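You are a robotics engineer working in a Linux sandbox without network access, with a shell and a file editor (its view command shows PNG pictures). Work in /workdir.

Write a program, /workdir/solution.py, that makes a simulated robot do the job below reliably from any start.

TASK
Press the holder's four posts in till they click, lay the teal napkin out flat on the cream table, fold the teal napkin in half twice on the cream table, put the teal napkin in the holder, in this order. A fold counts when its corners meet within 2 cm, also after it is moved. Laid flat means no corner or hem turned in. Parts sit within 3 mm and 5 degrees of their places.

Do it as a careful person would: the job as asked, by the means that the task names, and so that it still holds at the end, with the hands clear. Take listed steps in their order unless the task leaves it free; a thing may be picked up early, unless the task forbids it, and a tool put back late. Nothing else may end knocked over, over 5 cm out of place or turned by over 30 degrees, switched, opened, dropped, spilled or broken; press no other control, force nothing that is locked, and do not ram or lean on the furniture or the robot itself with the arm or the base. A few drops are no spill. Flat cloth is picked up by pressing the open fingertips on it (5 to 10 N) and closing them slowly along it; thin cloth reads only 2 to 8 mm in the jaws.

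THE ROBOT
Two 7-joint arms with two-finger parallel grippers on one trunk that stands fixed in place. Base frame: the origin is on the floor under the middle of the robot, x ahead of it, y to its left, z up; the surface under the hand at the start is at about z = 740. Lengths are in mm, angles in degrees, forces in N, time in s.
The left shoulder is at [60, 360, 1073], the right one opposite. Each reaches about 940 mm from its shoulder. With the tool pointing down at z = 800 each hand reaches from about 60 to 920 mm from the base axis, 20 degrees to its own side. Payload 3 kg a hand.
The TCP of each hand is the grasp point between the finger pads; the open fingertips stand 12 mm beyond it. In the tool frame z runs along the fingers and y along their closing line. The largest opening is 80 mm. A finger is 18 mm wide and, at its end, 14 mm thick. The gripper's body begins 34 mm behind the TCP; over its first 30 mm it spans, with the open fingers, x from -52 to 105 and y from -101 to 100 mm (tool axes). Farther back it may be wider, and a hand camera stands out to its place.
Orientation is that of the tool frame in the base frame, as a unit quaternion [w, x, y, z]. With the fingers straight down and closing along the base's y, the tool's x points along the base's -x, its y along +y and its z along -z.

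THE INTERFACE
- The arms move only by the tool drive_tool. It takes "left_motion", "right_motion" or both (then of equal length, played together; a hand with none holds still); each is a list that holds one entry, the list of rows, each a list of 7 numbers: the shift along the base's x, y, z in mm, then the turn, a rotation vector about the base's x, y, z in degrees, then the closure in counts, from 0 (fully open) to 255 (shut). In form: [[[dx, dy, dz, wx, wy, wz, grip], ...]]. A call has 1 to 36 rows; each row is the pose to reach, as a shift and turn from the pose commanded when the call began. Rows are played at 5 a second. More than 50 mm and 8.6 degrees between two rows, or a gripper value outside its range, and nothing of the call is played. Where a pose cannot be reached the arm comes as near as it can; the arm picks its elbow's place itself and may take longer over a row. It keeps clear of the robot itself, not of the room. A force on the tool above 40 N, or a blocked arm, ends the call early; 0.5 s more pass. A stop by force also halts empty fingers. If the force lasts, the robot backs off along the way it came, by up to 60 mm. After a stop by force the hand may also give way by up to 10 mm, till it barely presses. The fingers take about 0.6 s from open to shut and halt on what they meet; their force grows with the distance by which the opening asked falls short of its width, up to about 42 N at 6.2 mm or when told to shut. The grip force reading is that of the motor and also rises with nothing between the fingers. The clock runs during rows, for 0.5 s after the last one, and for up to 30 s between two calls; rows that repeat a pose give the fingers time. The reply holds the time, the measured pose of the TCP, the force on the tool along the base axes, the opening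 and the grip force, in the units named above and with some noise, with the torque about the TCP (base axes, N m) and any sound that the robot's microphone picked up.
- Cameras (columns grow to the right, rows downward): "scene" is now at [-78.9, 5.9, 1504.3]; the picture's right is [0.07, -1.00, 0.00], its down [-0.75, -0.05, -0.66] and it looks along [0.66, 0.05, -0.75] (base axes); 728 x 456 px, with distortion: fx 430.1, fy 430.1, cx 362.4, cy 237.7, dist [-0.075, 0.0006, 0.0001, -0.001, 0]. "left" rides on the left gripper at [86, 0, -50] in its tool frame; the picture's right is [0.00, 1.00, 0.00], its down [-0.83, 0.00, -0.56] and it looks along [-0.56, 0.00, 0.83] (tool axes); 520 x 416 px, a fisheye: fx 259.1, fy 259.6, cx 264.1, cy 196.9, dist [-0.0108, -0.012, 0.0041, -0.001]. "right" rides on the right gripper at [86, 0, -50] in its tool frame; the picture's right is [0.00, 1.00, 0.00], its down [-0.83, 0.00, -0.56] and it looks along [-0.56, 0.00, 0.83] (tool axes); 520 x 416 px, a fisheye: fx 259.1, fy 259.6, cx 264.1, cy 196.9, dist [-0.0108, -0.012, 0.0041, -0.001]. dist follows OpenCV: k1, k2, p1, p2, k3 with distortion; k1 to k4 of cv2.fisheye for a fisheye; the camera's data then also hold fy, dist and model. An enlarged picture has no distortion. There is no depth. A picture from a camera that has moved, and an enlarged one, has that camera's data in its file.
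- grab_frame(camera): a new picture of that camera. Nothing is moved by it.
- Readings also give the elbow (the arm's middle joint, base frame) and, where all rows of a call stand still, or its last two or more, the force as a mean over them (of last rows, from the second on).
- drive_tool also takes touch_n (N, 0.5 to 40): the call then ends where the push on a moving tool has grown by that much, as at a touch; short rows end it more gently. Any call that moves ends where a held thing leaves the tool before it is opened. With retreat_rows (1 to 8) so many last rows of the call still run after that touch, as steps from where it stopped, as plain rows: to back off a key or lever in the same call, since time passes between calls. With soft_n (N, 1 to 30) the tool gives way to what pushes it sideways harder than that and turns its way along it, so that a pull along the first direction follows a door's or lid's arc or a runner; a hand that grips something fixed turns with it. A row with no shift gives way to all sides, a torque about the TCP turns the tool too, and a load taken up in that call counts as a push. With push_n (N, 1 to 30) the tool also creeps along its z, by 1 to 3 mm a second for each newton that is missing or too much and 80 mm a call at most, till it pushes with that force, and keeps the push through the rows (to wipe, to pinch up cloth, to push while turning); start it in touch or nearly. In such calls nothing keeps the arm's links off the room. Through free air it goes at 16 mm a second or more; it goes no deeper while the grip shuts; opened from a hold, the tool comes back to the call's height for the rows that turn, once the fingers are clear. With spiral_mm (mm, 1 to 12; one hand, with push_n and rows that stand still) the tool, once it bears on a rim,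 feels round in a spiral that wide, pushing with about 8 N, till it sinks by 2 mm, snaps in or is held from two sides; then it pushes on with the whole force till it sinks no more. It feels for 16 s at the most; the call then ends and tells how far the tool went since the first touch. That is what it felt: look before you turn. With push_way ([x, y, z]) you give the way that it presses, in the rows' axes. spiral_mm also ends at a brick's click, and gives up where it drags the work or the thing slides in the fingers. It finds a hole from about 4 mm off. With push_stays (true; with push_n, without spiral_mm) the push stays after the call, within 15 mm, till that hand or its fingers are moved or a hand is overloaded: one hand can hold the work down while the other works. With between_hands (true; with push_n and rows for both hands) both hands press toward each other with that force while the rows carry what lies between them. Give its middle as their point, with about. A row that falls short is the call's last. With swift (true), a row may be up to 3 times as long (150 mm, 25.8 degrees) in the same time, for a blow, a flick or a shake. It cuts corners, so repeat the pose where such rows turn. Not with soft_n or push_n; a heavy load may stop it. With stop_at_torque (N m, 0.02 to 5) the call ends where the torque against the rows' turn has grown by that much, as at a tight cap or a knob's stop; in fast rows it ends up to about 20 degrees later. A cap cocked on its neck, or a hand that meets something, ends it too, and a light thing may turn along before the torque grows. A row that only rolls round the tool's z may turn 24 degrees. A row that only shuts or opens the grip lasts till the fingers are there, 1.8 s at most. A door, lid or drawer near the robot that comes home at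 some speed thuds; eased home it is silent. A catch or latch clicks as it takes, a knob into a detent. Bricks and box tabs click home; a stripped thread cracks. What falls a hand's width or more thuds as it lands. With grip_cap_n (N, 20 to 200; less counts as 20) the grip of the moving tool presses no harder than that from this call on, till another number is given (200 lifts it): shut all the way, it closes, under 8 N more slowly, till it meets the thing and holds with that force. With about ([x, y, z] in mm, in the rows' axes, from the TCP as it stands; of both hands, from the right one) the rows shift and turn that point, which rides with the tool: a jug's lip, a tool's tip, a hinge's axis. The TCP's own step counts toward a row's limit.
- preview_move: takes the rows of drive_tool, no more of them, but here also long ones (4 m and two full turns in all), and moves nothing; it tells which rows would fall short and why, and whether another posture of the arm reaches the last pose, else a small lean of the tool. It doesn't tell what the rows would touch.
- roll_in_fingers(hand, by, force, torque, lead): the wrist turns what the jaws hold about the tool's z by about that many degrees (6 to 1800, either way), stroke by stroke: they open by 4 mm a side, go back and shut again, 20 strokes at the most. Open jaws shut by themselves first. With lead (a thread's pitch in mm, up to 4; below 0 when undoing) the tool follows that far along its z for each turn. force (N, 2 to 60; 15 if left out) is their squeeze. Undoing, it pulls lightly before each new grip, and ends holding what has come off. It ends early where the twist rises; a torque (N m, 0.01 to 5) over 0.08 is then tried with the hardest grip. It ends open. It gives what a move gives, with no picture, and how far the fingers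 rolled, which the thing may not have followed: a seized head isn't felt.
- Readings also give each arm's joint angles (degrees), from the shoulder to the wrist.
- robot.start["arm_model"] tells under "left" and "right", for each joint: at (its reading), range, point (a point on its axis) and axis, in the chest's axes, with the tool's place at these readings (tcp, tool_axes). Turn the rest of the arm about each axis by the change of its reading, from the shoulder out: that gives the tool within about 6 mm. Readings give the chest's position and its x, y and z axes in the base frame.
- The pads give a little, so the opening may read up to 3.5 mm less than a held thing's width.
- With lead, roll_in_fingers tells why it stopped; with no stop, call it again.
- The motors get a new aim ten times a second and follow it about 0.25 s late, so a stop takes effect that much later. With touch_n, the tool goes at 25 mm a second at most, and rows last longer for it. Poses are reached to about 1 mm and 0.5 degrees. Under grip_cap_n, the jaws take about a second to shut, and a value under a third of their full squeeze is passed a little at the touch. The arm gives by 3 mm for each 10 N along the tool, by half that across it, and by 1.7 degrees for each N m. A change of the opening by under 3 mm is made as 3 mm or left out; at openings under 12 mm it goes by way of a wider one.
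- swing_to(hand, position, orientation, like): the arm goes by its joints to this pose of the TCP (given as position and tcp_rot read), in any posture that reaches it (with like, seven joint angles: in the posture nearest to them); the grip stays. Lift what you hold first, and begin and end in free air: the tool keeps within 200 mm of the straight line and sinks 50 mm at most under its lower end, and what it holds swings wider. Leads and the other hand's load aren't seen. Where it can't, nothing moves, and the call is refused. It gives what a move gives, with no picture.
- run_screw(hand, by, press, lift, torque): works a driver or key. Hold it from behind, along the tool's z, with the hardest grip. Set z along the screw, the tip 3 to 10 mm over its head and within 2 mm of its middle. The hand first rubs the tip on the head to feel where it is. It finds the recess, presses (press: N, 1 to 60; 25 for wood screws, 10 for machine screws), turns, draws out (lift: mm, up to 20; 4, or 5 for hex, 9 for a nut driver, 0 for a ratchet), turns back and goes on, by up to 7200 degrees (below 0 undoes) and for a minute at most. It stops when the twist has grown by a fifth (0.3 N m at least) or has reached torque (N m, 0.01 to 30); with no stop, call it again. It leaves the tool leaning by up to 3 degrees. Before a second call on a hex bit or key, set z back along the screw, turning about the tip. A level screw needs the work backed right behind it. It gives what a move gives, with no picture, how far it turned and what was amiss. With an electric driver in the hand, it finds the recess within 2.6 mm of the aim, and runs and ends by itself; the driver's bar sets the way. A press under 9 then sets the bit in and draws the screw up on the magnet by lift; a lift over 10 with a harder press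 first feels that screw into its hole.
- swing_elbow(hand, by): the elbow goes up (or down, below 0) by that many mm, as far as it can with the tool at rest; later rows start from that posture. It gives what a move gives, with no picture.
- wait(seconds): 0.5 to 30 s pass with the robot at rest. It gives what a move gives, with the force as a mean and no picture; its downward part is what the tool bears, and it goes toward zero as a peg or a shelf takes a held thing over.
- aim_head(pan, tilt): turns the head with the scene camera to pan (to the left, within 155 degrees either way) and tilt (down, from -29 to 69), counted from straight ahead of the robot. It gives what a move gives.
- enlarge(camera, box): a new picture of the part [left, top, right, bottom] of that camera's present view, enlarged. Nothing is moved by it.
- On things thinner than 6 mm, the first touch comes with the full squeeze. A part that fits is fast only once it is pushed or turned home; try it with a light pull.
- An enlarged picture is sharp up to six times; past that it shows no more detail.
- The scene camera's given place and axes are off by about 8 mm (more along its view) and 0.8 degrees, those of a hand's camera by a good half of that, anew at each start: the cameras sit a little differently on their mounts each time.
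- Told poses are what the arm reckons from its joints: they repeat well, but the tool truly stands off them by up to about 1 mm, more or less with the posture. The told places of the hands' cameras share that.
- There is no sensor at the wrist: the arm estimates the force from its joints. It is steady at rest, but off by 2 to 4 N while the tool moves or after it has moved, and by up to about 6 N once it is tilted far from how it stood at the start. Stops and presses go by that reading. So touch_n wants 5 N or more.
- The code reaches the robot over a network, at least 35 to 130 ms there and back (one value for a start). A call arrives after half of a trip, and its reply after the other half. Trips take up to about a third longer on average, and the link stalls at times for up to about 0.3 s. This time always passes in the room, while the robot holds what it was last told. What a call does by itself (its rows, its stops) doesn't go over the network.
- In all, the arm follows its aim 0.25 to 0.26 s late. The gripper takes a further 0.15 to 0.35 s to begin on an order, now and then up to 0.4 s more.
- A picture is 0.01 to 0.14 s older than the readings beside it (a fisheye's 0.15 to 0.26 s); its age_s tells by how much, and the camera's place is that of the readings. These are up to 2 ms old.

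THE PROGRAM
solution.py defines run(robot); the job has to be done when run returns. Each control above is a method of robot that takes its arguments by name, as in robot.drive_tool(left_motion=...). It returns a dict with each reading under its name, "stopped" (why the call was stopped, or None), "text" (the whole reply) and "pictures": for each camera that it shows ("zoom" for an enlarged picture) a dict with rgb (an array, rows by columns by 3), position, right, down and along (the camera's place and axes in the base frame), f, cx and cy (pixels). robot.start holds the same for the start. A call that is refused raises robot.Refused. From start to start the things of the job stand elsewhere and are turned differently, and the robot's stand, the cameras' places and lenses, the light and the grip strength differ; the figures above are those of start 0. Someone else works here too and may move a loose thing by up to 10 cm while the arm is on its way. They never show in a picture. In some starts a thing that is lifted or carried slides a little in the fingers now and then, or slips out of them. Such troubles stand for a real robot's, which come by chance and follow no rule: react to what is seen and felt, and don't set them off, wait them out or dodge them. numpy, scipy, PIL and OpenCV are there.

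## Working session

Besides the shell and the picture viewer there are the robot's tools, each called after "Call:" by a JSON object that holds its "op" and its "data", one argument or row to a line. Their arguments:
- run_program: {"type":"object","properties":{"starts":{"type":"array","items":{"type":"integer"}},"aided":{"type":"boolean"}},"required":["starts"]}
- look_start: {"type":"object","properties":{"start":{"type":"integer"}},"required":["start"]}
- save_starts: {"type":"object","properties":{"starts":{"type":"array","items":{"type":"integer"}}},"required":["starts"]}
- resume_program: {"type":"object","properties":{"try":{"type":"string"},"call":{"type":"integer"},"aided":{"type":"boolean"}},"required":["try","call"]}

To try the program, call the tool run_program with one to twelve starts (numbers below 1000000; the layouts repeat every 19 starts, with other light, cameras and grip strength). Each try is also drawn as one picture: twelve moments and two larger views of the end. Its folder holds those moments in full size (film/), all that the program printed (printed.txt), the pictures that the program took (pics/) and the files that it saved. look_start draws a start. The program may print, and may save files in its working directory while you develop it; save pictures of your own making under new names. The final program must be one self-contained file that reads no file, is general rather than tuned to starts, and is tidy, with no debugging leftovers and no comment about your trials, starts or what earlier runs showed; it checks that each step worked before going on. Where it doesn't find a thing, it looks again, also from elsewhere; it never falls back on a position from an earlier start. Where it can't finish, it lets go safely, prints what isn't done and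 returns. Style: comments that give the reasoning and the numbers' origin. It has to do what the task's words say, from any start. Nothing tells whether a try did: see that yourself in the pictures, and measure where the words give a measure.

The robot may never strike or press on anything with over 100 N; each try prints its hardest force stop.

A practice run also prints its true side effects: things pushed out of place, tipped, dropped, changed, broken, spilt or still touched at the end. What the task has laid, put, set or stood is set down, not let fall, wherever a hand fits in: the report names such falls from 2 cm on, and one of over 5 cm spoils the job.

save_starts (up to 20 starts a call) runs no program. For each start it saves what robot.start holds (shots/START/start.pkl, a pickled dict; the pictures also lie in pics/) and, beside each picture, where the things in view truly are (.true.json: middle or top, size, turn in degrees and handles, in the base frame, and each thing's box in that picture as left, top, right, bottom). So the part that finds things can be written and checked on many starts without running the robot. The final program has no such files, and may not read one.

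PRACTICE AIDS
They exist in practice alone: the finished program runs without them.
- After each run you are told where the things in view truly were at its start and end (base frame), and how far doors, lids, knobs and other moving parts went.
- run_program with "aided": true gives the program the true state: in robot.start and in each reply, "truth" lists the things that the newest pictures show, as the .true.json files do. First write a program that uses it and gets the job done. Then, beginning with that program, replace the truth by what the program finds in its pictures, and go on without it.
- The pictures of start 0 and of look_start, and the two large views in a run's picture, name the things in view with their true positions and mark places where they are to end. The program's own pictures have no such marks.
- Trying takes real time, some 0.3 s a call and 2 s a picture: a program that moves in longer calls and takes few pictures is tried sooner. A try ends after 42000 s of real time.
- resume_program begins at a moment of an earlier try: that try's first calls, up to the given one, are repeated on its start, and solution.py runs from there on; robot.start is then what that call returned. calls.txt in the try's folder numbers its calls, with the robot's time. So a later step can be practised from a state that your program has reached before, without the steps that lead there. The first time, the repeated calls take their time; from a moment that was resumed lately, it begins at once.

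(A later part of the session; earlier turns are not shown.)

```bash
cd /workdir && cat src/f_cloth.py
```

```text
# ---- Handling cloth ----

PINCH_JAWS = 44.0           # narrower jaws raise no ridge in a cloth this stiff
PINCH_PUSH = 7.0            # the task gives 5 to 10 N
HEM_INSET, HEM_FOOT = 4.0, 11.0     # a hem is held so far in from it, with so much beyond the outer finger
FULL_JAWS = 14.0            # one layer reads about 1.8 in the jaws, a ridge of several up to 12
ARM_GAP = 185.0             # arms that come closer dodge each other, the left elbow toward the wall
TOUCH_Z = TABLE_Z + TIP     # the TCP with the fingertips on the table
OVER_POSTS = 835.0          # the TCP with the fingertips 10 mm over a post
# A brush, as (way out from a corner's tip, fingertips over the table): high enough to turn a
# standing flap of 16 mm over by its tip, and then down on that flap.
BRUSH = ((-40, 6), (-12, 9), (12, 9), (12, 1))
# Turning a crease up like a page, as (opening, lean). The cloth sticks to the finger that rakes, so
# that has to rise along the crease's arc; the hand rocks on its other finger, which pins the layers.
ROCK = ((0, 8), (4, 15), (7, 19), (10, 19), (13, 16), (16, 11), (20, 3), (24, -2.5))
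GLIDE_GAP, GLIDE_JAWS, GLIDE_PUSH = 240.0, 60.0, 5.0    # four fingertips in a row then span most of the napkin


class Pinch:
    """Where open jaws come down on the cloth, and the angle across which they close; if `free`, others will do.

    The hand shifts by `sweep` as they close; at half the jaws' width one finger stands still and the other rakes.
    If that one comes from the bare table, the hand `rocks`.
    A pinch that has to be exact names the `corner` (place, way inward, way along) by which it is set.
    Of its `tilts`, those near `tilt` are the best.
    """

    def __init__(self, place, angle, jaws=PINCH_JAWS, sweep=(0.0, 0.0), free=False, rocks=False, corner=None,
                 tilts=(0, 6, -6, 12, -15, 22, -28), tilt=0, push=PINCH_PUSH):
        self.place, self.angle, self.jaws, self.free, self.tilt = np.array(place), angle, jaws, free, tilt
        self.sweep, self.rocks, self.corner, self.tilts, self.push = np.array(sweep), rocks, corner, tilts, push

    def rocked(self, pose, opening, times=1):
        """That pose rocked about the still finger's outer edge as befits that opening; -1 times takes it back."""
        lean, out = self.rocks * np.interp(opening, *zip(*ROCK)), -unit(self.sweep)
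        arm = np.array([FINGER[1] + opening / 2, TIP])
        along, up = times * (placed(arm, (0, 0, lean)) - arm)
        return Pose(pose.p + at(along * out, up), pose.yaw, pose.lean + times * lean * out)


def hem_pinch(corner, inward, along):
    """Rakes a single corner along its hem, so that no more than a short foot is left beyond the fingers."""
    return Pinch(corner + HEM_INSET * inward + (PINCH_JAWS / 2 + HEM_FOOT) * along, angle_of(inward),
                 sweep=PINCH_JAWS / 2 * along, corner=(corner, inward, along))


def crease_pinches(rim, ahead, depths, **options):
    """Both hands' pinches on a line across the strip, so deep from a place on its hems; they lean apart to stand so close."""
    return {hand: Pinch(rim - depth * left_of(ahead), angle_of(ahead) + 90, tilts=(9, 12, 15, 6), **options)
            for hand, depth in zip(HANDS, depths)}


def arm_gap(poses):
    """The least distance between the middles of two arms, from above the hands to the elbows."""
    def line(hand, pose):
        wrist, z = wrist_of(hand, pose), pose.rot[:, 2]
        joints = np.array([pose.p - 150 * z, pose.p - WRIST_BACK * z, wrist, elbow_of(hand, wrist)])
        return np.linspace(joints[:-1], joints[1:], 12).reshape(-1, 3)

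    return spatial.distance.cdist(*itertools.starmap(line, poses.items())).min() if len(poses) == 2 else np.inf


class Hold:
    """The hands that hold the cloth, moving as one body. Its angle is square to the line between them;
    a single hand turns and leans with its arm."""

    def __init__(self, poses):
        places = [poses[hand].p[:2] for hand in HANDS if hand in poses]
        self.middle, self.gap = np.mean(places, 0), dist(places[0], places[-1])
        self.angle = wrap(angle_of(places[0] - places[-1]) - 90) if self.gap else bearing(*poses, self.middle)
        self.yaws = {hand: pose.yaw - self.angle for hand, pose in poses.items()}
        # Hands that stand close keep their lean along that line, which holds their wrists apart.
        self.splays = {hand: pose.lean @ heading(self.angle + 90) if 0 < self.gap < 220 else 0.0 for hand, pose in poses.items()}

    def poses(self, middle, z, angle=0.0, prefer=0.0):
        """The hands' poses there, leaning along that angle as nearly as preferred as their reach allows; or None."""
        angle = angle if self.gap else bearing(*self.yaws, middle)
        ahead = heading(angle)
        places = {hand: middle + SIDE[hand] * self.gap / 2 * left_of(ahead) for hand in self.yaws}
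        # Where a wrist runs out of turn, it twists the cloth a little.
        yaws = {hand: np.clip(np.clip(yaw + angle, *(bearing(hand, places[hand]) + 0.99 * np.array(ROLL_RANGE[hand]))),
                              yaw + angle - 20, yaw + angle + 20) for hand, yaw in self.yaws.items()}
        # The right hand may lean back some more, to keep its wrist off the left forearm.
        for lean, duck in itertools.product((0, 8, -8, 16, -16, 24, -24, 32, -32, 40, -40, 48, 56),
                                            (0, 8, 16, 24) if self.gap and angle < -20 else (0,)):
            poses = {hand: Pose(at(places[hand], z), yaws[hand],
                                (prefer + lean - duck * (hand == "right")) * ahead + self.splays[hand] * left_of(ahead))
                     for hand in places}
            if all(reaches(hand, pose) for hand, pose in poses.items()) and arm_gap(poses) >= ARM_GAP:
                return poses
        return None

    def lift_way(self, middle, z, angle=0.0):
        """Up by 200 mm at the most, and on in an even turn to that place."""
        low = min(z, TOUCH_Z + 200)
        return [self.poses(self.middle + t * (middle - self.middle), low + t * (z - low),
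                           self.angle + t * (angle - self.angle)) for t in np.linspace(0, 1, 5)]


def shifted(poses, shifts):
    """The hands' poses, each shifted level. Hands that stand close keep their gap, or the arms would dodge each other."""
    hold = Hold(poses)
    if 0 < hold.gap < 175:
        line = left_of(heading(hold.angle))
        mean = np.mean([shift @ line for shift in shifts.values()])
        shifts = {hand: shift + (mean - shift @ line) * line for hand, shift in shifts.items()}
    return {hand: pose.moved(at(shifts[hand], 0)) for hand, pose in poses.items()}


class Hands:
    """Pinches, carries and lets go of the napkin."""

    def __init__(self, room):
        self.room, self.rig = room, room.rig
        self.pinches = {}
        self.raked = {}     # to which side of its heading each hand has raked: 1, -1, or 0 for a plain pinch

    # -- planning --

    @staticmethod
    def apart(poses):
        """Whether the hands' bodies keep 8 mm between them, and the arms as much as the robot wants."""
        if arm_gap(poses) < ARM_GAP:
            return False
        body = np.vstack([np.reshape(np.meshgrid(*map(np.linspace, low, high, (4, 9, 3))), (3, -1)).T
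                          for low, high in HAND_BOXES])
        return all(np.linalg.norm(own - np.clip(own, low, high), axis=1).min() > 8
                   for own in ((one.p + body @ one.rot.T - other.p) @ other.rot
                               for one, other in itertools.permutations(poses.values(), 2))
                   for low, high in HAND_BOXES)

    def passable(self, way):
        """Whether shut hands may stand at each of a list of {hand: pose}."""
        return all(way) and all(all(self.room.clear(hand, pose, 0.0) for hand, pose in poses.items()) and self.apart(poses)
                                for poses in way)

    def stances(self, hand, pinch):
        """(cost, pose) of the best ways in which a hand can make that pinch."""
        out = []
        for turn in np.arange(-360, 361, 22.5 if pinch.free else 180):
            yaw = wrap(pinch.angle, 180) + turn
            poses = (tilted(at(pinch.place, self.room.level_at(pinch.place) + dip(tilt)), yaw, tilt) for tilt in pinch.tilts)
            # With the wrist nearly straight the arm misjudges its push, by as much as 60 N.
            poses = (pose for pose in poses if self.room.clear(hand, pose, pinch.jaws)
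                     and wrist_bend(hand, pose) > (24 if pinch.free else 18))
            out += [(0.3 * abs(wrap(turn, 90)) + abs(pose.tilt - pinch.tilt) ** 1.1 + 0.1 * abs(yaw - bearing(hand, pinch.place))
                     + 20 * (wrist_bend(hand, pose) < 24), pose)
                    for pose in itertools.islice(poses, 1 if pinch.free else None)]
        return sorted(out, key=lambda option: option[0])[:7 if pinch.free else None]

    def approach(self, poses):
        """The way to over those poses; the wrists do their turning while the hands are still far apart."""
        def between(hand, along, turned):
            start, end = self.rig.pose(hand), poses[hand].at_height(TRAVEL_Z + 30)
            turn = start.blend(end, turned)
            return Pose(start.blend(end, along).p, turn.yaw, turn.lean)

        return [{hand: between(hand, *shares) for hand in poses} for shares in ((0.3, 0.5), (0.6, 1), (1, 1))]

    def plan(self, pinches, route):
        """The best poses for {hand: pinch} from which `route` finds the hold a clear way; or None."""
        options = itertools.product(*(self.stances(hand, pinch) for hand, pinch in pinches.items()))
        previews = 0
        for option in sorted(options, key=lambda option: sum(cost for cost, _ in option)):
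            poses = {hand: pose for hand, (_, pose) in zip(pinches, option)}
            way = self.apart(poses) and route(Hold(poses))
            if way and self.passable(way):
                if self.rig.can_follow(self.approach(poses) + [poses] + way):
                    return poses
                previews += 1
                if previews == 3:
                    break
        return None

    # -- moving --

    def holds(self, hand):
        return EMPTY_JAWS < self.rig.width(hand) < FULL_JAWS

    def poses(self, hands=None):
        return {hand: self.rig.pose(hand) for hand in hands or self.pinches}

    def shift(self, by, hands=None, **options):
        return self.rig.go({hand: pose.moved(by) for hand, pose in self.poses(hands).items()}, **options)

    def untwist(self):
        """Rows twist the left arm bit by bit, which would send its elbow to the wall once the hand is drawn in."""
        if "left" in self.pinches and self.rig.now["left_joint angles"][2] < -8:
            self.room.untwist(9.0)

    def hover(self, pinches, poses):
        """Takes the open hands to over their poses; False if they didn't get there."""
        self.pinches = dict(pinches)
        jaws = max(pinch.jaws for pinch in pinches.values())
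        way = self.approach(poses)
        self.rig.follow({h: [stop[h] for stop in way] + [pose.at_height(TRAVEL_Z)] for h, pose in poses.items()},
                        speed=225, opening=jaws, rest=1)
        self.untwist()
        return all(dist(self.rig.pose(h).p, pose.at_height(TRAVEL_Z).p) < 8 for h, pose in poses.items())

    def descend(self, poses, jaws=None):
        """Comes down to those poses; from a post's height on by touch, since things may have been moved."""
        self.rig.go({h: pose.at_height(max(min(self.rig.pose(h).p[2], OVER_POSTS), pose.p[2] + 20)) for h, pose in poses.items()},
                    speed=150, opening=jaws)
        self.rig.go(poses, speed=40, touch_n=12)

    def press(self, force, hands):
        """Lets the hands creep down till they push with that force."""
        for _ in range(5):
            self.rig.play({h: [(self.rig.pose(h), self.rig.opening[h])] * 5 for h in hands}, push_n=force, push_way=STRAIGHT_DOWN)
            if min(self.rig.force(hand)[2] for hand in hands) > 0.7 * force:
                break

    def work_jaws(self, opening, shifts, push=0.0):
        """Takes the jaws evenly to an opening while each hand of {hand: shift} shifts level, with that push if any.

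        A fingertip that moves on the bare table may judder, which reads as a push and ends the call; then it goes on.
        """
        starts, done = {hand: self.rig.opening[hand] for hand in shifts}, dict.fromkeys(shifts, 0.0)

        def row(hand, pose, t):
            gaps = [starts[hand] + share * (opening - starts[hand]) for share in (done[hand], t)]
            rocked = self.pinches[hand].rocked
            return rocked(rocked(pose, gaps[0], -1), min(gaps)).moved(at((t - done[hand]) * shifts[hand], 0)), gaps[1]

        for _ in range(5):
            rows = max(2, math.ceil(10 * (1 - min(done.values()))))
            steps = {h: [row(h, pose, t) for t in [*np.linspace(done[h], 1, rows + 1)[1:], 1, 1]]
                     for h, pose in self.poses(shifts).items()}
            if not self.rig.play(steps, **(dict(push_n=push, push_way=STRAIGHT_DOWN) if push else {}))["stopped"]:
                break
            for hand in shifts:
                done[hand] = np.clip((self.rig.width(hand) - starts[hand]) / (opening - starts[hand]), 0, 1)
                self.rig.opening[hand] = self.rig.width(hand) if self.rig.width(hand) > 12 else opening
            if push:
                self.press(push, shifts)

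    def pinch(self, poses, jaws=None):
        """From above, presses the fingers on the cloth, closes them and lifts a little; True if all hold."""
        pinches = {hand: self.pinches[hand] for hand in poses}
        self.raked.update({h: round(unit(pinches[h].sweep) @ heading(pose.yaw + 90)) for h, pose in poses.items()})
        self.descend({h: pinches[h].rocked(pose.moved(10 * UP), pinches[h].jaws) for h, pose in poses.items()}, jaws)
        l0 = [self.rig.pose(h).lean for h in poses]  # DEV
        push = max(pinch.push for pinch in pinches.values())
        self.press(min(push, PINCH_PUSH), poses)
        off = [np.r_[self.rig.pose(h).p[2] - poses[h].p[2], self.rig.pose(h).lean - l] for h, l in zip(poses, l0)]; f = [self.rig.force(h)[2] for h in poses]  # DEV
        if push > PINCH_PUSH:   # in two stages, since the hand creeps the faster the more is missing
            self.press(push, poses)
        self.work_jaws(0.0, {h: pinch.sweep for h, pinch in pinches.items()}, push)
        self.rig.go({h: Pose(self.rig.pose(h).p + 20 * UP, pose.yaw, pose.lean) for h, pose in poses.items()}, speed=60)
        log("  pinch", *poses.values(), "off", *off, "F", np.array(f), "w", [self.rig.width(h) for h in poses], "t", self.rig.now["time_s"])  # DEV
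        return all(map(self.holds, poses))

    def unpinch(self, poses):
        """Undoes a pinch made at those poses: opening under a push draws the ridge flat again."""
        self.descend({h: pose.moved(at(self.pinches[h].sweep, 10)) for h, pose in poses.items()})
        self.press(GLIDE_PUSH, poses)
        self.work_jaws(max(pinch.jaws for pinch in self.pinches.values()) + 4, {h: -self.pinches[h].sweep for h in poses}, GLIDE_PUSH)
        self.rise()

    def carry(self, way, speed, rest=1):
        """Takes the hands through a list of {hand: pose}; True if they get to its end and still hold.

        A call also ends early where a part of the cloth slips or an elbow has to dodge, so it goes on from there.
        """
        way = list(filter(None, way))
        for _ in range(4 if way else 0):
            way = [self.poses()] + way
            reply = self.rig.follow({h: [poses[h] for poses in way[1:]] for h in self.pinches}, speed, rest=rest)
            now = self.poses()
            if all(dist(now[h].p, way[-1][h].p) < 8 for h in now) or not all(map(self.holds, now)):
                if not all(map(self.holds, now)): log("  lost", now, [self.rig.width(h) for h in now])  # DEV
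                return all(map(self.holds, now))
            log("  short", now, [l for l in reply["text"].splitlines() if "out of reach" in l])  # DEV
            leg = np.argmin([sum(dist(a[h].p, now[h].p) + dist(now[h].p, b[h].p) - dist(a[h].p, b[h].p) for h in now)
                             for a, b in zip(way, way[1:])])
            if "blocked" in str(reply["stopped"]) or max(np.linalg.norm(self.rig.force(hand)) for hand in now) > 25:
                self.rig.go({h: pose.blend(way[leg][h], 40 / max(dist(pose.p, way[leg][h].p), 40)) for h, pose in now.items()})
                self.room.mind_elbow("left")
                break
            way = way[leg + 1:]
        return False

    def fling(self, way):
        """Comes to rest at the first of a list of {hand: pose} and goes through the others in one row each."""
        if not (all(way) and self.carry(way[:1], 150, rest=6)):
            return False
        rows = {hand: [pose] for hand, pose in self.poses().items()}
        for (hand, poses), (last, stop) in itertools.product(rows.items(), zip(way, way[1:])):
            turn = math.hypot(stop[hand].yaw - poses[-1].yaw, dist(stop[hand].lean, poses[-1].lean))
            turned = poses[-1].blend(stop[hand], 22 / max(turn, 22))       # a swift row may turn by 25 degrees
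            poses.append(Pose(poses[-1].p + stop[hand].p - last[hand].p, turned.yaw, turned.lean))
        t = self.rig.now["time_s"]  # DEV
        self.rig.play({h: [(pose, self.rig.opening[h]) for pose in poses[1:]] for h, poses in rows.items()}, swift=True)
        log("  fling", round(self.rig.now["time_s"] - t, 1), Hold(way[0]).middle, [round(dist(self.rig.pose(h).p, way[-1][h].p)) for h in rows])  # DEV
        return all(map(self.holds, rows))

    def draw_taut(self, most, ease):
        """Parts the hands slowly till the cloth pulls, and eases off, or till they are `most` apart."""
        hold = Hold(self.poses())

        def part(by, **options):
            way = at(left_of(heading(hold.angle)) * by / 2, 0)
            return self.rig.go({h: pose.moved(SIDE[h] * way) for h, pose in self.poses().items()}, **options)

        if len(self.pinches) == 2 and hold.gap < most and part(most - hold.gap, speed=14, touch_n=6)["stopped"]:
            f = [self.rig.force(h)[1] for h in HANDS]  # DEV
            part(-ease, speed=40)
            log("  taut", round(hold.gap), round(Hold(self.poses()).gap), np.array(f), np.array([self.rig.force(h)[1] for h in HANDS]))  # DEV

    def set_down(self):
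        """Where a carry has ended early, one hand keeps the cloth and takes it down to the middle of the lane."""
        high = [h for h, pose in self.poses().items() if self.holds(h) and pose.p[2] > self.room.level_at(pose.p) + TIP + 40]
        if high:
            hand = max(high, key=HANDS.index)
            log("  set down", self.poses())  # DEV
            if self.pinches.pop(OTHER[hand], None):
                self.rig.set_jaws([OTHER[hand]], PINCH_JAWS)
                self.room.park([OTHER[hand]])
            spot = np.array([self.room.table[0] - 20, self.room.lane])
            goal = self.room.pose_at(hand, at(within_reach(hand, spot, 730.0), OVER_POSTS))
            self.room.travel(hand, goal, TOUCH_Z + 250, speed=150)
            self.descend({hand: goal.at_height(self.room.level_at(goal.p) + TIP + 14)})

    def rise(self):
        self.shift(40 * UP, speed=70)
        self.rig.go({h: pose.at_height(max(pose.p[2], TRAVEL_Z + 55)) for h, pose in self.poses().items()})

    def let_go(self, way=-1):
        """Opens the jaws and rises. After a rake the finger that stood still does so again; with `way` 1, the other."""
        self.set_down()
        jaws = min(FULL_OPEN, 14 + max(pinch.jaws for pinch in self.pinches.values()))
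        self.work_jaws(jaws, {h: way * self.raked[h] * jaws / 2 * heading(pose.yaw + 90) for h, pose in self.poses().items()})
        self.rise()

    def iron_out(self):
        """From 30 mm up, lays a held hem down and draws its corners out under the outer fingers.

        The hands come down inward, so the feet beyond the fingers trail and cannot tuck under.
        """
        line = left_of(heading(Hold(self.poses()).angle))
        self.rig.go({h: Pose(at(pose.p[:2] - SIDE[h] * 12 * line, TOUCH_Z + 6), pose.yaw, pose.lean)
                     for h, pose in self.poses().items()}, speed=40)
        self.press(4.0, HANDS)
        probe(self, "down")  # DEV
        jaws = PINCH_JAWS + HEM_FOOT + 3
        self.work_jaws(jaws, {h: SIDE[h] * (12 + jaws / 2) * line for h in HANDS}, 4.0)
        self.rise()

    def heap_aside(self, outline, avoid):
        """Lifts the napkin by a pinch near its middle, but off the places to avoid, and heaps it on open table."""
        spot = self.room.open_spot(130.0)

        def route(hold):
            return [hold.poses(place, TOUCH_Z + z) for place, z in
                    ((hold.middle, 150), (hold.middle, 350), (spot - [50, 0], 350), (spot, 150), (spot + [40, 0], 25))]

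        places = [place for place in Chart(outline.middle, 120.0, 20.0).grid(0)[..., :2].reshape(-1, 2)
                  if outline.depth(place) > 20 and all(dist(place, other) > 45 for other in avoid)]
        for place, hand in itertools.product(sorted(places, key=lambda place: dist(place, outline.middle)), HANDS):
            pinches = {hand: Pinch(place, 0, 56.0, free=True)}
            poses = self.plan(pinches, route)
            if poses:
                if self.hover(pinches, poses) and self.pinch(poses):
                    self.carry(route(Hold(self.poses())), 120)
                return self.let_go()

    def glide_way(self, stops):
        """The list of {hand: pose} as the middle between the hands goes through those (x, y, angle); or None."""
        stops, ways = np.vstack([np.linspace(a, b, 4) for a, b in zip(stops, stops[1:])]), []
        for hand in HANDS:
            options = ([tilted(at(placed((0, SIDE[hand] * GLIDE_GAP / 2), stop), TABLE_Z + dip(tilt)), stop[2], tilt) for stop in stops]
                       for tilt in (0, -8, 8, -16, 16, -24, -30))
            ways.append(next((way for way in options if all(
                self.room.clear(hand, pose, GLIDE_JAWS) and wrist_bend(hand, pose) > 22 for pose in way)), []))
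        return [dict(zip(HANDS, poses)) for poses in zip(*ways)] or None

    def glide(self, way):
        """From just above, presses the open fingers on the lying cloth and slides it along that way; this leaves no crease."""
        self.rig.go({hand: pose.moved(40 * UP) for hand, pose in way[0].items()}, speed=150)
        self.descend({hand: pose.moved(10 * UP) for hand, pose in way[0].items()})
        self.press(GLIDE_PUSH, HANDS)
        self.rig.follow({hand: [poses[hand].at_height(pose.p[2]) for poses in way[1:]] for hand, pose in self.poses().items()},
                        speed=55, rest=2, push_n=GLIDE_PUSH, push_way=STRAIGHT_DOWN)
        log("  glide", *self.poses().values(), [round(dist(self.rig.pose(h).p, way[-1][h].p)) for h in HANDS], *(self.rig.force(h) for h in HANDS))  # DEV
        self.shift(40 * UP, speed=100)

    def stroke(self, place, out):
        """(hand, pose to look from, poses of a brush outward over a corner); or None.

        The camera stands over the cloth, since from outside a flap that stands up would look like the point.
        """
        strokes = []
        for hand, tilt, turn in itertools.product(HANDS, (0, 12, -15, 22, -28), range(-180, 181, 15)):
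            yaw = bearing(hand, place) + turn
            cost = abs(tilt) + 0.05 * abs(turn) - 10 * SIDE[hand] * out[1] - 60 * min(heading(yaw) @ out, 0.3)
            strokes.append((cost, hand, yaw, tilt))
        for _, hand, yaw, tilt in sorted(strokes):
            way = [tilted(at(place + step * out, TABLE_Z + dip(tilt) + gap), yaw, tilt) for step, gap in BRUSH]
            lookout = tilted(at(place - 70 * out + (50 - 2.8 * tilt) * heading(yaw), TRAVEL_Z), yaw, tilt)
            if (all(self.room.clear(hand, pose, 0.0) for pose in (way[0], way[-1], lookout))
                    and all(reaches(hand, pose.at_height(TRAVEL_Z + 55)) for pose in (way[0], lookout))):
                return hand, lookout, way
        return None

    def brush(self, hand, way):
        """Makes that stroke with shut fingers, and rests on the corner, since a crease gives slowly."""
        self.descend({hand: way[0]}, 0.0)
        self.rig.follow({hand: way[1:]}, speed=25, rest=8, touch_n=12)
        self.shift(25 * UP, [hand], speed=80)
```

```bash
cd /workdir && cat src/c_room.py
```

```text
# ---- The work place ----

PARK = {"left": Pose([430.0, 380.0, 1250.0]), "right": Pose([430.0, -330.0, 1250.0])}  # out of the head's view
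PARK_JOINTS = (0, -33, 0, 124, 0, 89, 0)
HEAD_AIMS = ((8, 44), (20, 52), (-8, 52), (8, 36))     # the first takes in the whole table
TRAVEL_Z = 890.0    # a carried post's foot then clears the other posts and the crumpled napkin (about 830)
POST_JAWS = 32.0    # leaves 9 mm a side round a post
HOLDER_GRIP_Z = 792.0   # the TCP at a seated post: the hand's body is then 13 mm over the others
# The hand's body with its camera, and the wrist above it (tool axes), from the robot's description.
HAND_BODY = np.array([[x, y, z] for x, y in ((-40, -101), (-52, 0), (-40, 101), (40, 101), (110, 25), (110, -25), (40, -101))
                      for z in (-34, -100)] + [[-55, 0, -200], [55, 0, -200], [0, 55, -200], [0, -55, -200]], float)
HAND_BOXES = [((-40, -101, -100), (40, 101, -34)), ((-52, -30, -100), (110, 30, -34))]    # the same as two boxes


class Room:
    """What is known of the table and the rigid things on it, and safe ways round them."""

    def __init__(self, robot):
        self.rig = Rig(robot)
        self.cream = {}
        self.table = self.holder = self.block = None
        self.seated = set()     # the holder's holes that have their posts
        self.in_block = []      # the block's seats that may hold a post
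        self.lane = 0.0         # the y along which the napkin is worked
        self.home = None        # where the holder stood before it was slid anywhere

    # -- moving --

    def wall_gap(self, pose):
        """How far the hand stays inside the table's edges at the walls, and 5 mm off the counter on its right."""
        own = own_places(pose.p + HAND_BODY @ pose.rot.T, self.table)
        return min(*(np.array(TABLE_SIZE) / 2 - own.max(0)), TABLE_SIZE[1] / 2 + COUNTER_GAP - 5 + own[:, 1].min())

    def leeway(self, pose, jaws):
        """How far hand and fingers stay from the standing posts and from the holder's and the block's rims.

        These all rise from the table, so where a pose is clear, the way straight down to it is clear too.
        """
        posts = [*placed(HOLES, self.holder)[list(self.seated)], *placed(SEATS, self.block)[list(set(self.in_block))]]
        balls = [(*post, z, BALL_RADIUS) for post in posts
                 for z in np.linspace(HOLDER_Z, POST_FOOT_Z + POST_LENGTH - BALL_RADIUS, 7)]
        # The rims count from 4 mm under their tops, so that fingers may stand on those.
        boxes = placed(rectangle(HOLDER_SIDE, HOLDER_SIDE), self.holder), placed(rectangle(*BLOCK_SIZE), self.block)
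        rims = np.vstack([np.linspace(box, np.roll(box, 1, 0), 30).reshape(-1, 2) for box in boxes])
        balls = np.vstack(balls + [np.c_[rims, np.tile([HOLDER_Z - 4, 0.0], (len(rims), 1))]])
        own = (balls[:, :3] - pose.p) @ pose.rot
        span = np.array([FINGER[0] / 2, jaws / 2 + FINGER[1] + 1])
        return min(np.min(np.linalg.norm(own - np.clip(own, low, high), axis=1) - balls[:, 3])
                   for low, high in HAND_BOXES + [(at(-span, -34), at(span, TIP))])

    def clear(self, hand, pose, jaws):
        """Whether a hand may stand there: within reach, its body off walls and table, and 3 mm off the rigid things."""
        return (reaches(hand, pose) and self.wall_gap(pose) > 0 and min(pose.p[2] + HAND_BODY @ pose.rot[2]) > TABLE_Z + 12
                and (pose.p[2] > TRAVEL_Z or self.leeway(pose, jaws) > 3))

    def pose_at(self, hand, p, prefer=None, turns=range(-180, 181, 5), tilts=(0,), spare=0.0):
        """A pose at p that reach and walls allow, turned and tilted as little as may be; or None."""
        prefer = bearing(hand, p) if prefer is None else prefer
        for tilt in tilts:
            poses = [tilted(p, prefer + turn, tilt) for turn in turns]
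            poses = [pose for pose in poses if reaches(hand, pose, spare) and self.wall_gap(pose) > -10]
            if poses:
                return min(poses, key=lambda pose: abs(pose.yaw - prefer) - 4 * min(self.wall_gap(pose), 10))
        return None

    def travel(self, hand, goal, height=TRAVEL_Z, **options):
        """Up, across and down to a pose. False if the hand was stopped or fell short."""
        start = self.rig.pose(hand)
        way = [goal]
        if goal.p[2] < height:
            way.insert(0, goal.at_height(height))
        if start.p[2] < height - 3:
            way.insert(0, start.at_height(height))
        if dist(start.p[:2], goal.p[:2]) < 25 and abs(start.yaw - goal.yaw) < 10:
            way = [goal]
        reply = self.rig.follow({hand: way}, **options)
        self.mind_elbow(hand)
        return not reply["stopped"] and dist(self.rig.pose(hand).p, goal.p) < 8

    def mind_elbow(self, hand):
        """Untwists the left arm when its elbow, some 70 mm thick, strays toward the wall."""
        if hand == "left" and self.rig.now["left_elbow"][1] > self.table[1] + TABLE_SIZE[1] / 2 - 115:
            self.untwist(0.0)

    def untwist(self, inward):
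        """Swivels the left elbow to so many degrees inward of its arm's upright plane."""
        pose, joints = self.rig.pose("left"), list(self.rig.now["left_joint angles"])
        joints[0], joints[2] = -bearing("left", pose.p) - inward, inward
        j = self.rig.now["left_joint angles"][2]  # DEV
        self.rig.swing("left", pose, joints)
        log("      untwist", j, self.rig.now["left_joint angles"][2])  # DEV

    def park(self, hands=HANDS):
        """Takes the hands out of the head's view; by the joints, which also resets the elbows."""
        away = {h: self.rig.pose(h) for h in hands if dist(self.rig.pose(h).p, PARK[h].p) > 10}
        # Such a swing may sink by 50 mm.
        low = {h: pose.at_height(TRAVEL_Z + 55) for h, pose in away.items() if pose.p[2] < TRAVEL_Z + 50}
        if low:
            self.rig.go(low)
        for hand in away:
            self.rig.swing(hand, PARK[hand], PARK_JOINTS)

    def let_go(self):
        """Lowers what the hands hold till it touches, opens the jaws and takes the hands clear."""
        holding = [hand for hand in HANDS if self.rig.opening[hand] == 0 and self.rig.width(hand) > EMPTY_JAWS]
        for hands in filter(None, [holding] + [[hand] for hand in holding]):
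            self.rig.go({hand: self.rig.pose(hand).at_height(TABLE_Z + TIP + 8) for hand in hands}, speed=40, touch_n=8)
        for hand in holding:
            self.rig.set_jaws([hand], POST_JAWS, rows=3)
        self.park()

    def settle(self, hand, goal):
        """Takes out the millimetre or two by which a long move ends off its goal."""
        for _ in range(3):
            if dist(self.rig.pose(hand).p, goal.p) > 0.5:
                self.rig.go({hand: goal}, rest=1)

    # -- looking --

    def look_from(self, aim):
        """The head's view with that pan and tilt."""
        if dist(self.rig.now["head pan, tilt"], aim) > 1:
            self.rig.note(self.rig.robot.aim_head(pan=aim[0], tilt=aim[1]))
        return self.look("scene")

    def look_closely(self, outline):
        """An enlarged view from the head of that outline on the table."""
        return self.rig.enlarge(self.look("scene"), [at(p, TABLE_Z) for p in outline])

    def look(self, camera):
        view = self.rig.look(camera)
        if camera not in self.cream:
            # Before the table is found: the part ahead of the robot that any table it works at covers.
            area = (placed(rectangle(450, 750), (675, 75, 0)) if self.table is None
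                    else placed(rectangle(*TABLE_SIZE), self.table))
            self.cream[camera] = cream_of(view, area)
        return view

    def find_things(self):
        """Table, holder and block from the head's camera, turning the head if one is missing."""
        for aim in HEAD_AIMS:
            view, cream = self.look_from(aim), self.cream["scene"]
            table = find_table(view, cream)
            holder = None if table is None else find_holder(view, cream, table)
            block = None if holder is None else find_block(view, cream, table, holder)
            if block is not None:
                self.table, self.holder, self.block = table, holder, block
                return view
        raise Trouble("the table, the holder or the posts' block was not found")

    def survey(self):
        """Finds the things, and the cameras' mount errors from the holder's holes seen from several sides."""
        self.park()
        scene = self.find_things()
        sightings = []

        def sight(camera, view):
            holder = find_holder(view, self.cream[camera], self.table)
            if holder is not None:
                holder[2] = self.holder[2] + wrap(holder[2] - self.holder[2], 90)
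                if dist(holder[:2], self.holder[:2]) < 60:
                    sightings.extend((camera, view.picture, k, view.project(at(place, HOLDER_Z)))
                                     for k, place in holes_in(view, holder).items())

        sight("scene", self.rig.enlarge(scene, [at(p, HOLDER_Z) for p in placed(rectangle(400, 400), self.holder)]))
        for hand in HANDS:
            away = heading(bearing(hand, self.holder))
            short = max(0.0, dist(self.holder[:2], SHOULDER[hand][:2]) - 720)
            spot = self.holder[:2] - away * short
            spot[1] = max(spot[1], self.table[1] - TABLE_SIZE[1] / 2 + 150)
            for turn, z in ((40, 950), (-35, 1000), (-115, 1000)):
                self.travel(hand, Pose(at(spot, z), angle_of(away) + turn * SIDE[hand], away * min(short / 8, 15)), rest=1)
                sight(hand, self.look(hand))
            self.park([hand])
        if min(sum(s[0] == camera for s in sightings) for camera in self.rig.mount) < 3:
            return False
        mounts, holder = fit_mounts(sightings, self.holder)
        self.rig.mount.update(mounts)
        self.find_things()
        if dist(holder[:2], self.holder[:2]) < 8:
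            self.holder = holder
        return True

    def refind_holder(self, post=None):
        """The holder's pose anew from the head. Its holes keep their numbers, or go by a post's (number, place)."""
        self.park()
        for aim in HEAD_AIMS:
            holder = find_holder(self.look_from(aim), self.cream["scene"], self.table)
            if holder is not None:
                angle = self.holder[2]
                if post and min(dist(hole, post[1]) for hole in placed(HOLES, holder)) < 15:
                    angle += wrap(angle_of(post[1] - holder[:2]) - angle_of(HOLES[post[0]]) - angle)
                self.holder = np.r_[holder[:2], angle + wrap(holder[2] - angle, 90)]
                return
        raise Trouble("the holder is no longer to be seen")

    def refind_block(self):
        """The block's pose anew from the head, unless the closer look before still agrees with that."""
        self.park()
        block = find_block(self.look_from(HEAD_AIMS[0]), self.cream["scene"], self.table, self.holder)
        if block is not None and dist(block[:2], self.block[:2]) > 18:
            self.block = np.r_[block[:2], self.block[2] + wrap(block[2] - self.block[2], 180)]

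    def grip_post(self, hand, pose, foot_z):
        """Shuts the jaws on the upright post near that pose, after a last look; False if it isn't there."""
        self.travel(hand, pose.at_height(foot_z + POST_LENGTH + 47), opening=POST_JAWS, rest=1)
        place, score = find_upright_post(self.look(hand), self.cream[hand], pose.p, foot_z, 16.0)
        if score < POST_SEEN:
            return False
        pose = Pose(at(place, pose.p[2]), pose.yaw, pose.lean)
        above = pose.at_height(foot_z + POST_LENGTH + TIP + 6)
        self.rig.go({hand: above})
        self.settle(hand, above)
        self.rig.go({hand: pose}, touch_n=8)
        if self.rig.pose(hand).p[2] < above.p[2] - 15:     # past the post's top, so it is between the fingers
            self.settle(hand, pose)
            self.rig.set_jaws([hand], 0.0, rows=2)
        log("  grip", hand, pose, "w", self.rig.width(hand), "t", self.rig.now["time_s"])  # DEV
        if not self.holds_post(hand):
            self.let_go_post(hand)
        return self.holds_post(hand)

    def holds_post(self, hand):
        return abs(self.rig.width(hand) - 2 * POST_RADIUS) < 3.0

    def let_go_post(self, hand):
        self.rig.set_jaws([hand], POST_JAWS, rows=3)
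        self.rig.go({hand: self.rig.pose(hand).at_height(TRAVEL_Z)}, speed=150)

    def holder_at(self, goal, near, square):
        return dist(self.holder[:2], goal[:2]) < near and abs(self.holder[2] - goal[2]) < square

    def slide_holder(self, goal, near=10.0, square=5.0):
        """Slides the holder by a seated post to within `near` mm and `square` degrees of a pose."""
        self.refind_holder()
        for _ in range(6 if len(self.seated) > 1 else 2):     # by one post it can hardly be turned
            self.home = self.holder if self.home is None else self.home
            log("  slide: holder", self.holder, "goal", goal, devtruth(self.rig, "napkin holder"), "t", self.rig.now["time_s"])  # DEV
            if self.holder_at(goal, near, square):
                return True
            move = next(filter(None, (self.holder_move(hand, self.holder + part * (goal - self.holder))
                                      for part in (1.0, 0.5) for hand in HANDS[::-1])), None)
            if move is None:
                return False
            (hand, k, start, end), post = move, None
            if self.grip_post(hand, start, POST_FOOT_Z):
                self.rig.go({hand: end}, speed=60)
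                log("    slid", start, end, self.rig.force(hand), self.rig.now[hand + "_ft_torque"])  # DEV
                post = (k, self.rig.pose(hand).p[:2]) if self.holds_post(hand) else None
                self.let_go_post(hand)
            self.refind_holder(post)
        return False

    def holder_move(self, hand, goal):
        """(hand, a post's number, pose at that post, pose at its goal), or None.

        A round post turns in the jaws under about 0.25 N m, so the one is taken about which the
        table's friction has the least moment: in line with the shift, or off it to suit the turn.
        """
        shift, turn = goal[:2] - self.holder[:2], goal[2] - self.holder[2]
        spin = 103.0 ** 2 * math.radians(turn)      # friction acts 103 mm from such a square's middle on average

        def moment(k):
            arms = [placed(HOLES[k], pose) - pose[:2] for pose in (self.holder, goal)]
            return max(abs(spin - left_of(arm) @ shift) for arm in arms)

        for k in sorted(self.seated, key=moment):
            here, there = (at(placed(HOLES[k], pose), HOLDER_GRIP_Z) for pose in (self.holder, goal))
            for swing in sorted(range(-100, 101, 10), key=abs):
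                yaw = bearing(hand, here) + swing - turn / 2
                ends = Pose(here, yaw), Pose(there, yaw + turn)
                if all(reaches(hand, pose, 5.0) and self.wall_gap(pose) > 5 for pose in ends):
                    return (hand, k, *ends)
        return None

    def sight_block(self):
        """Takes the block's exact pose from close by, True if it could; if it has been moved, the head finds it again."""
        for _ in range(3):
            spot = at(self.block, 915.0)
            spot[1] = min(spot[1], self.table[1] + TABLE_SIZE[1] / 2 - 115)
            spot[:2] = within_reach("left", spot, 750.0)
            along = wrap(self.block[2], 180)
            pose = self.pose_at("left", spot, along, tilts=(0, -15))
            if pose is not None and self.travel("left", pose, rest=1):
                view, cream = self.look("left"), self.cream["left"]
                # Its last place is tried first, since the hand's shadow by the wall looks like beech.
                rough = refine_block(view, cream, self.block, 0.55)
                rough = find_block(view, cream, self.table, self.holder) if rough is None else rough
                if rough is not None:
                    rough[2] = self.block[2] + wrap(rough[2] - self.block[2], 180)
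                    exact = refine_block(view, cream, rough, 0.3)
                    near = dist(rough[:2], self.block[:2]) < 40
                    self.block = rough if exact is None else exact
                    if exact is not None and near:
                        return True
                    continue
            self.refind_block()
        return False

    def level_at(self, p):
        """The height of what lies under a place: the holder's top or the table's."""
        outline = placed(rectangle(HOLDER_SIDE, HOLDER_SIDE), self.holder).astype(np.float32)
        return HOLDER_Z if cv2.pointPolygonTest(outline, (float(p[0]), float(p[1])), False) > 0 else TABLE_Z

    def bare_table(self):
        """A chart, and its cells of table that bear neither the block nor the napkin."""
        chart, view = Chart(self.table, np.array([360.0, 510.0]), 5.0), self.look("scene")
        teal = view.sample(chart.grid(TABLE_Z + 1), tints(view, self.cream["scene"]))[..., 0] < -0.15
        return chart, (chart.mask(placed(rectangle(*TABLE_SIZE), self.table)) & ~(teal & seen(view, chart.grid(TABLE_Z)))
                       & ~chart.mask(placed(rectangle(*BLOCK_SIZE), self.block)))

    def open_spot(self, radius):
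        """A place that both hands reach, with bare table for up to that radius round it."""
        chart, bare = self.bare_table()
        bare &= ~chart.mask(placed(rectangle(HOLDER_SIDE, HOLDER_SIDE), self.holder))
        space, places = ndimage.distance_transform_edt(bare) * chart.step, chart.grid(0)[..., :2]
        for hand in HANDS:
            span = np.linalg.norm(places - SHOULDER[hand][:2], axis=-1)
            space[(span > 740) | (span < 430)] = 0
        score = np.minimum(space, radius) - 0.02 * np.linalg.norm(places - self.holder[:2], axis=-1)
        return places[np.unravel_index(score.argmax(), score.shape)]


def within_reach(hand, p, radius):
    """The level place nearest to p that lies within that radius of the hand's shoulder."""
    out = np.asarray(p[:2]) - SHOULDER[hand][:2]
    return SHOULDER[hand][:2] + unit(out) * min(np.linalg.norm(out), radius)
```

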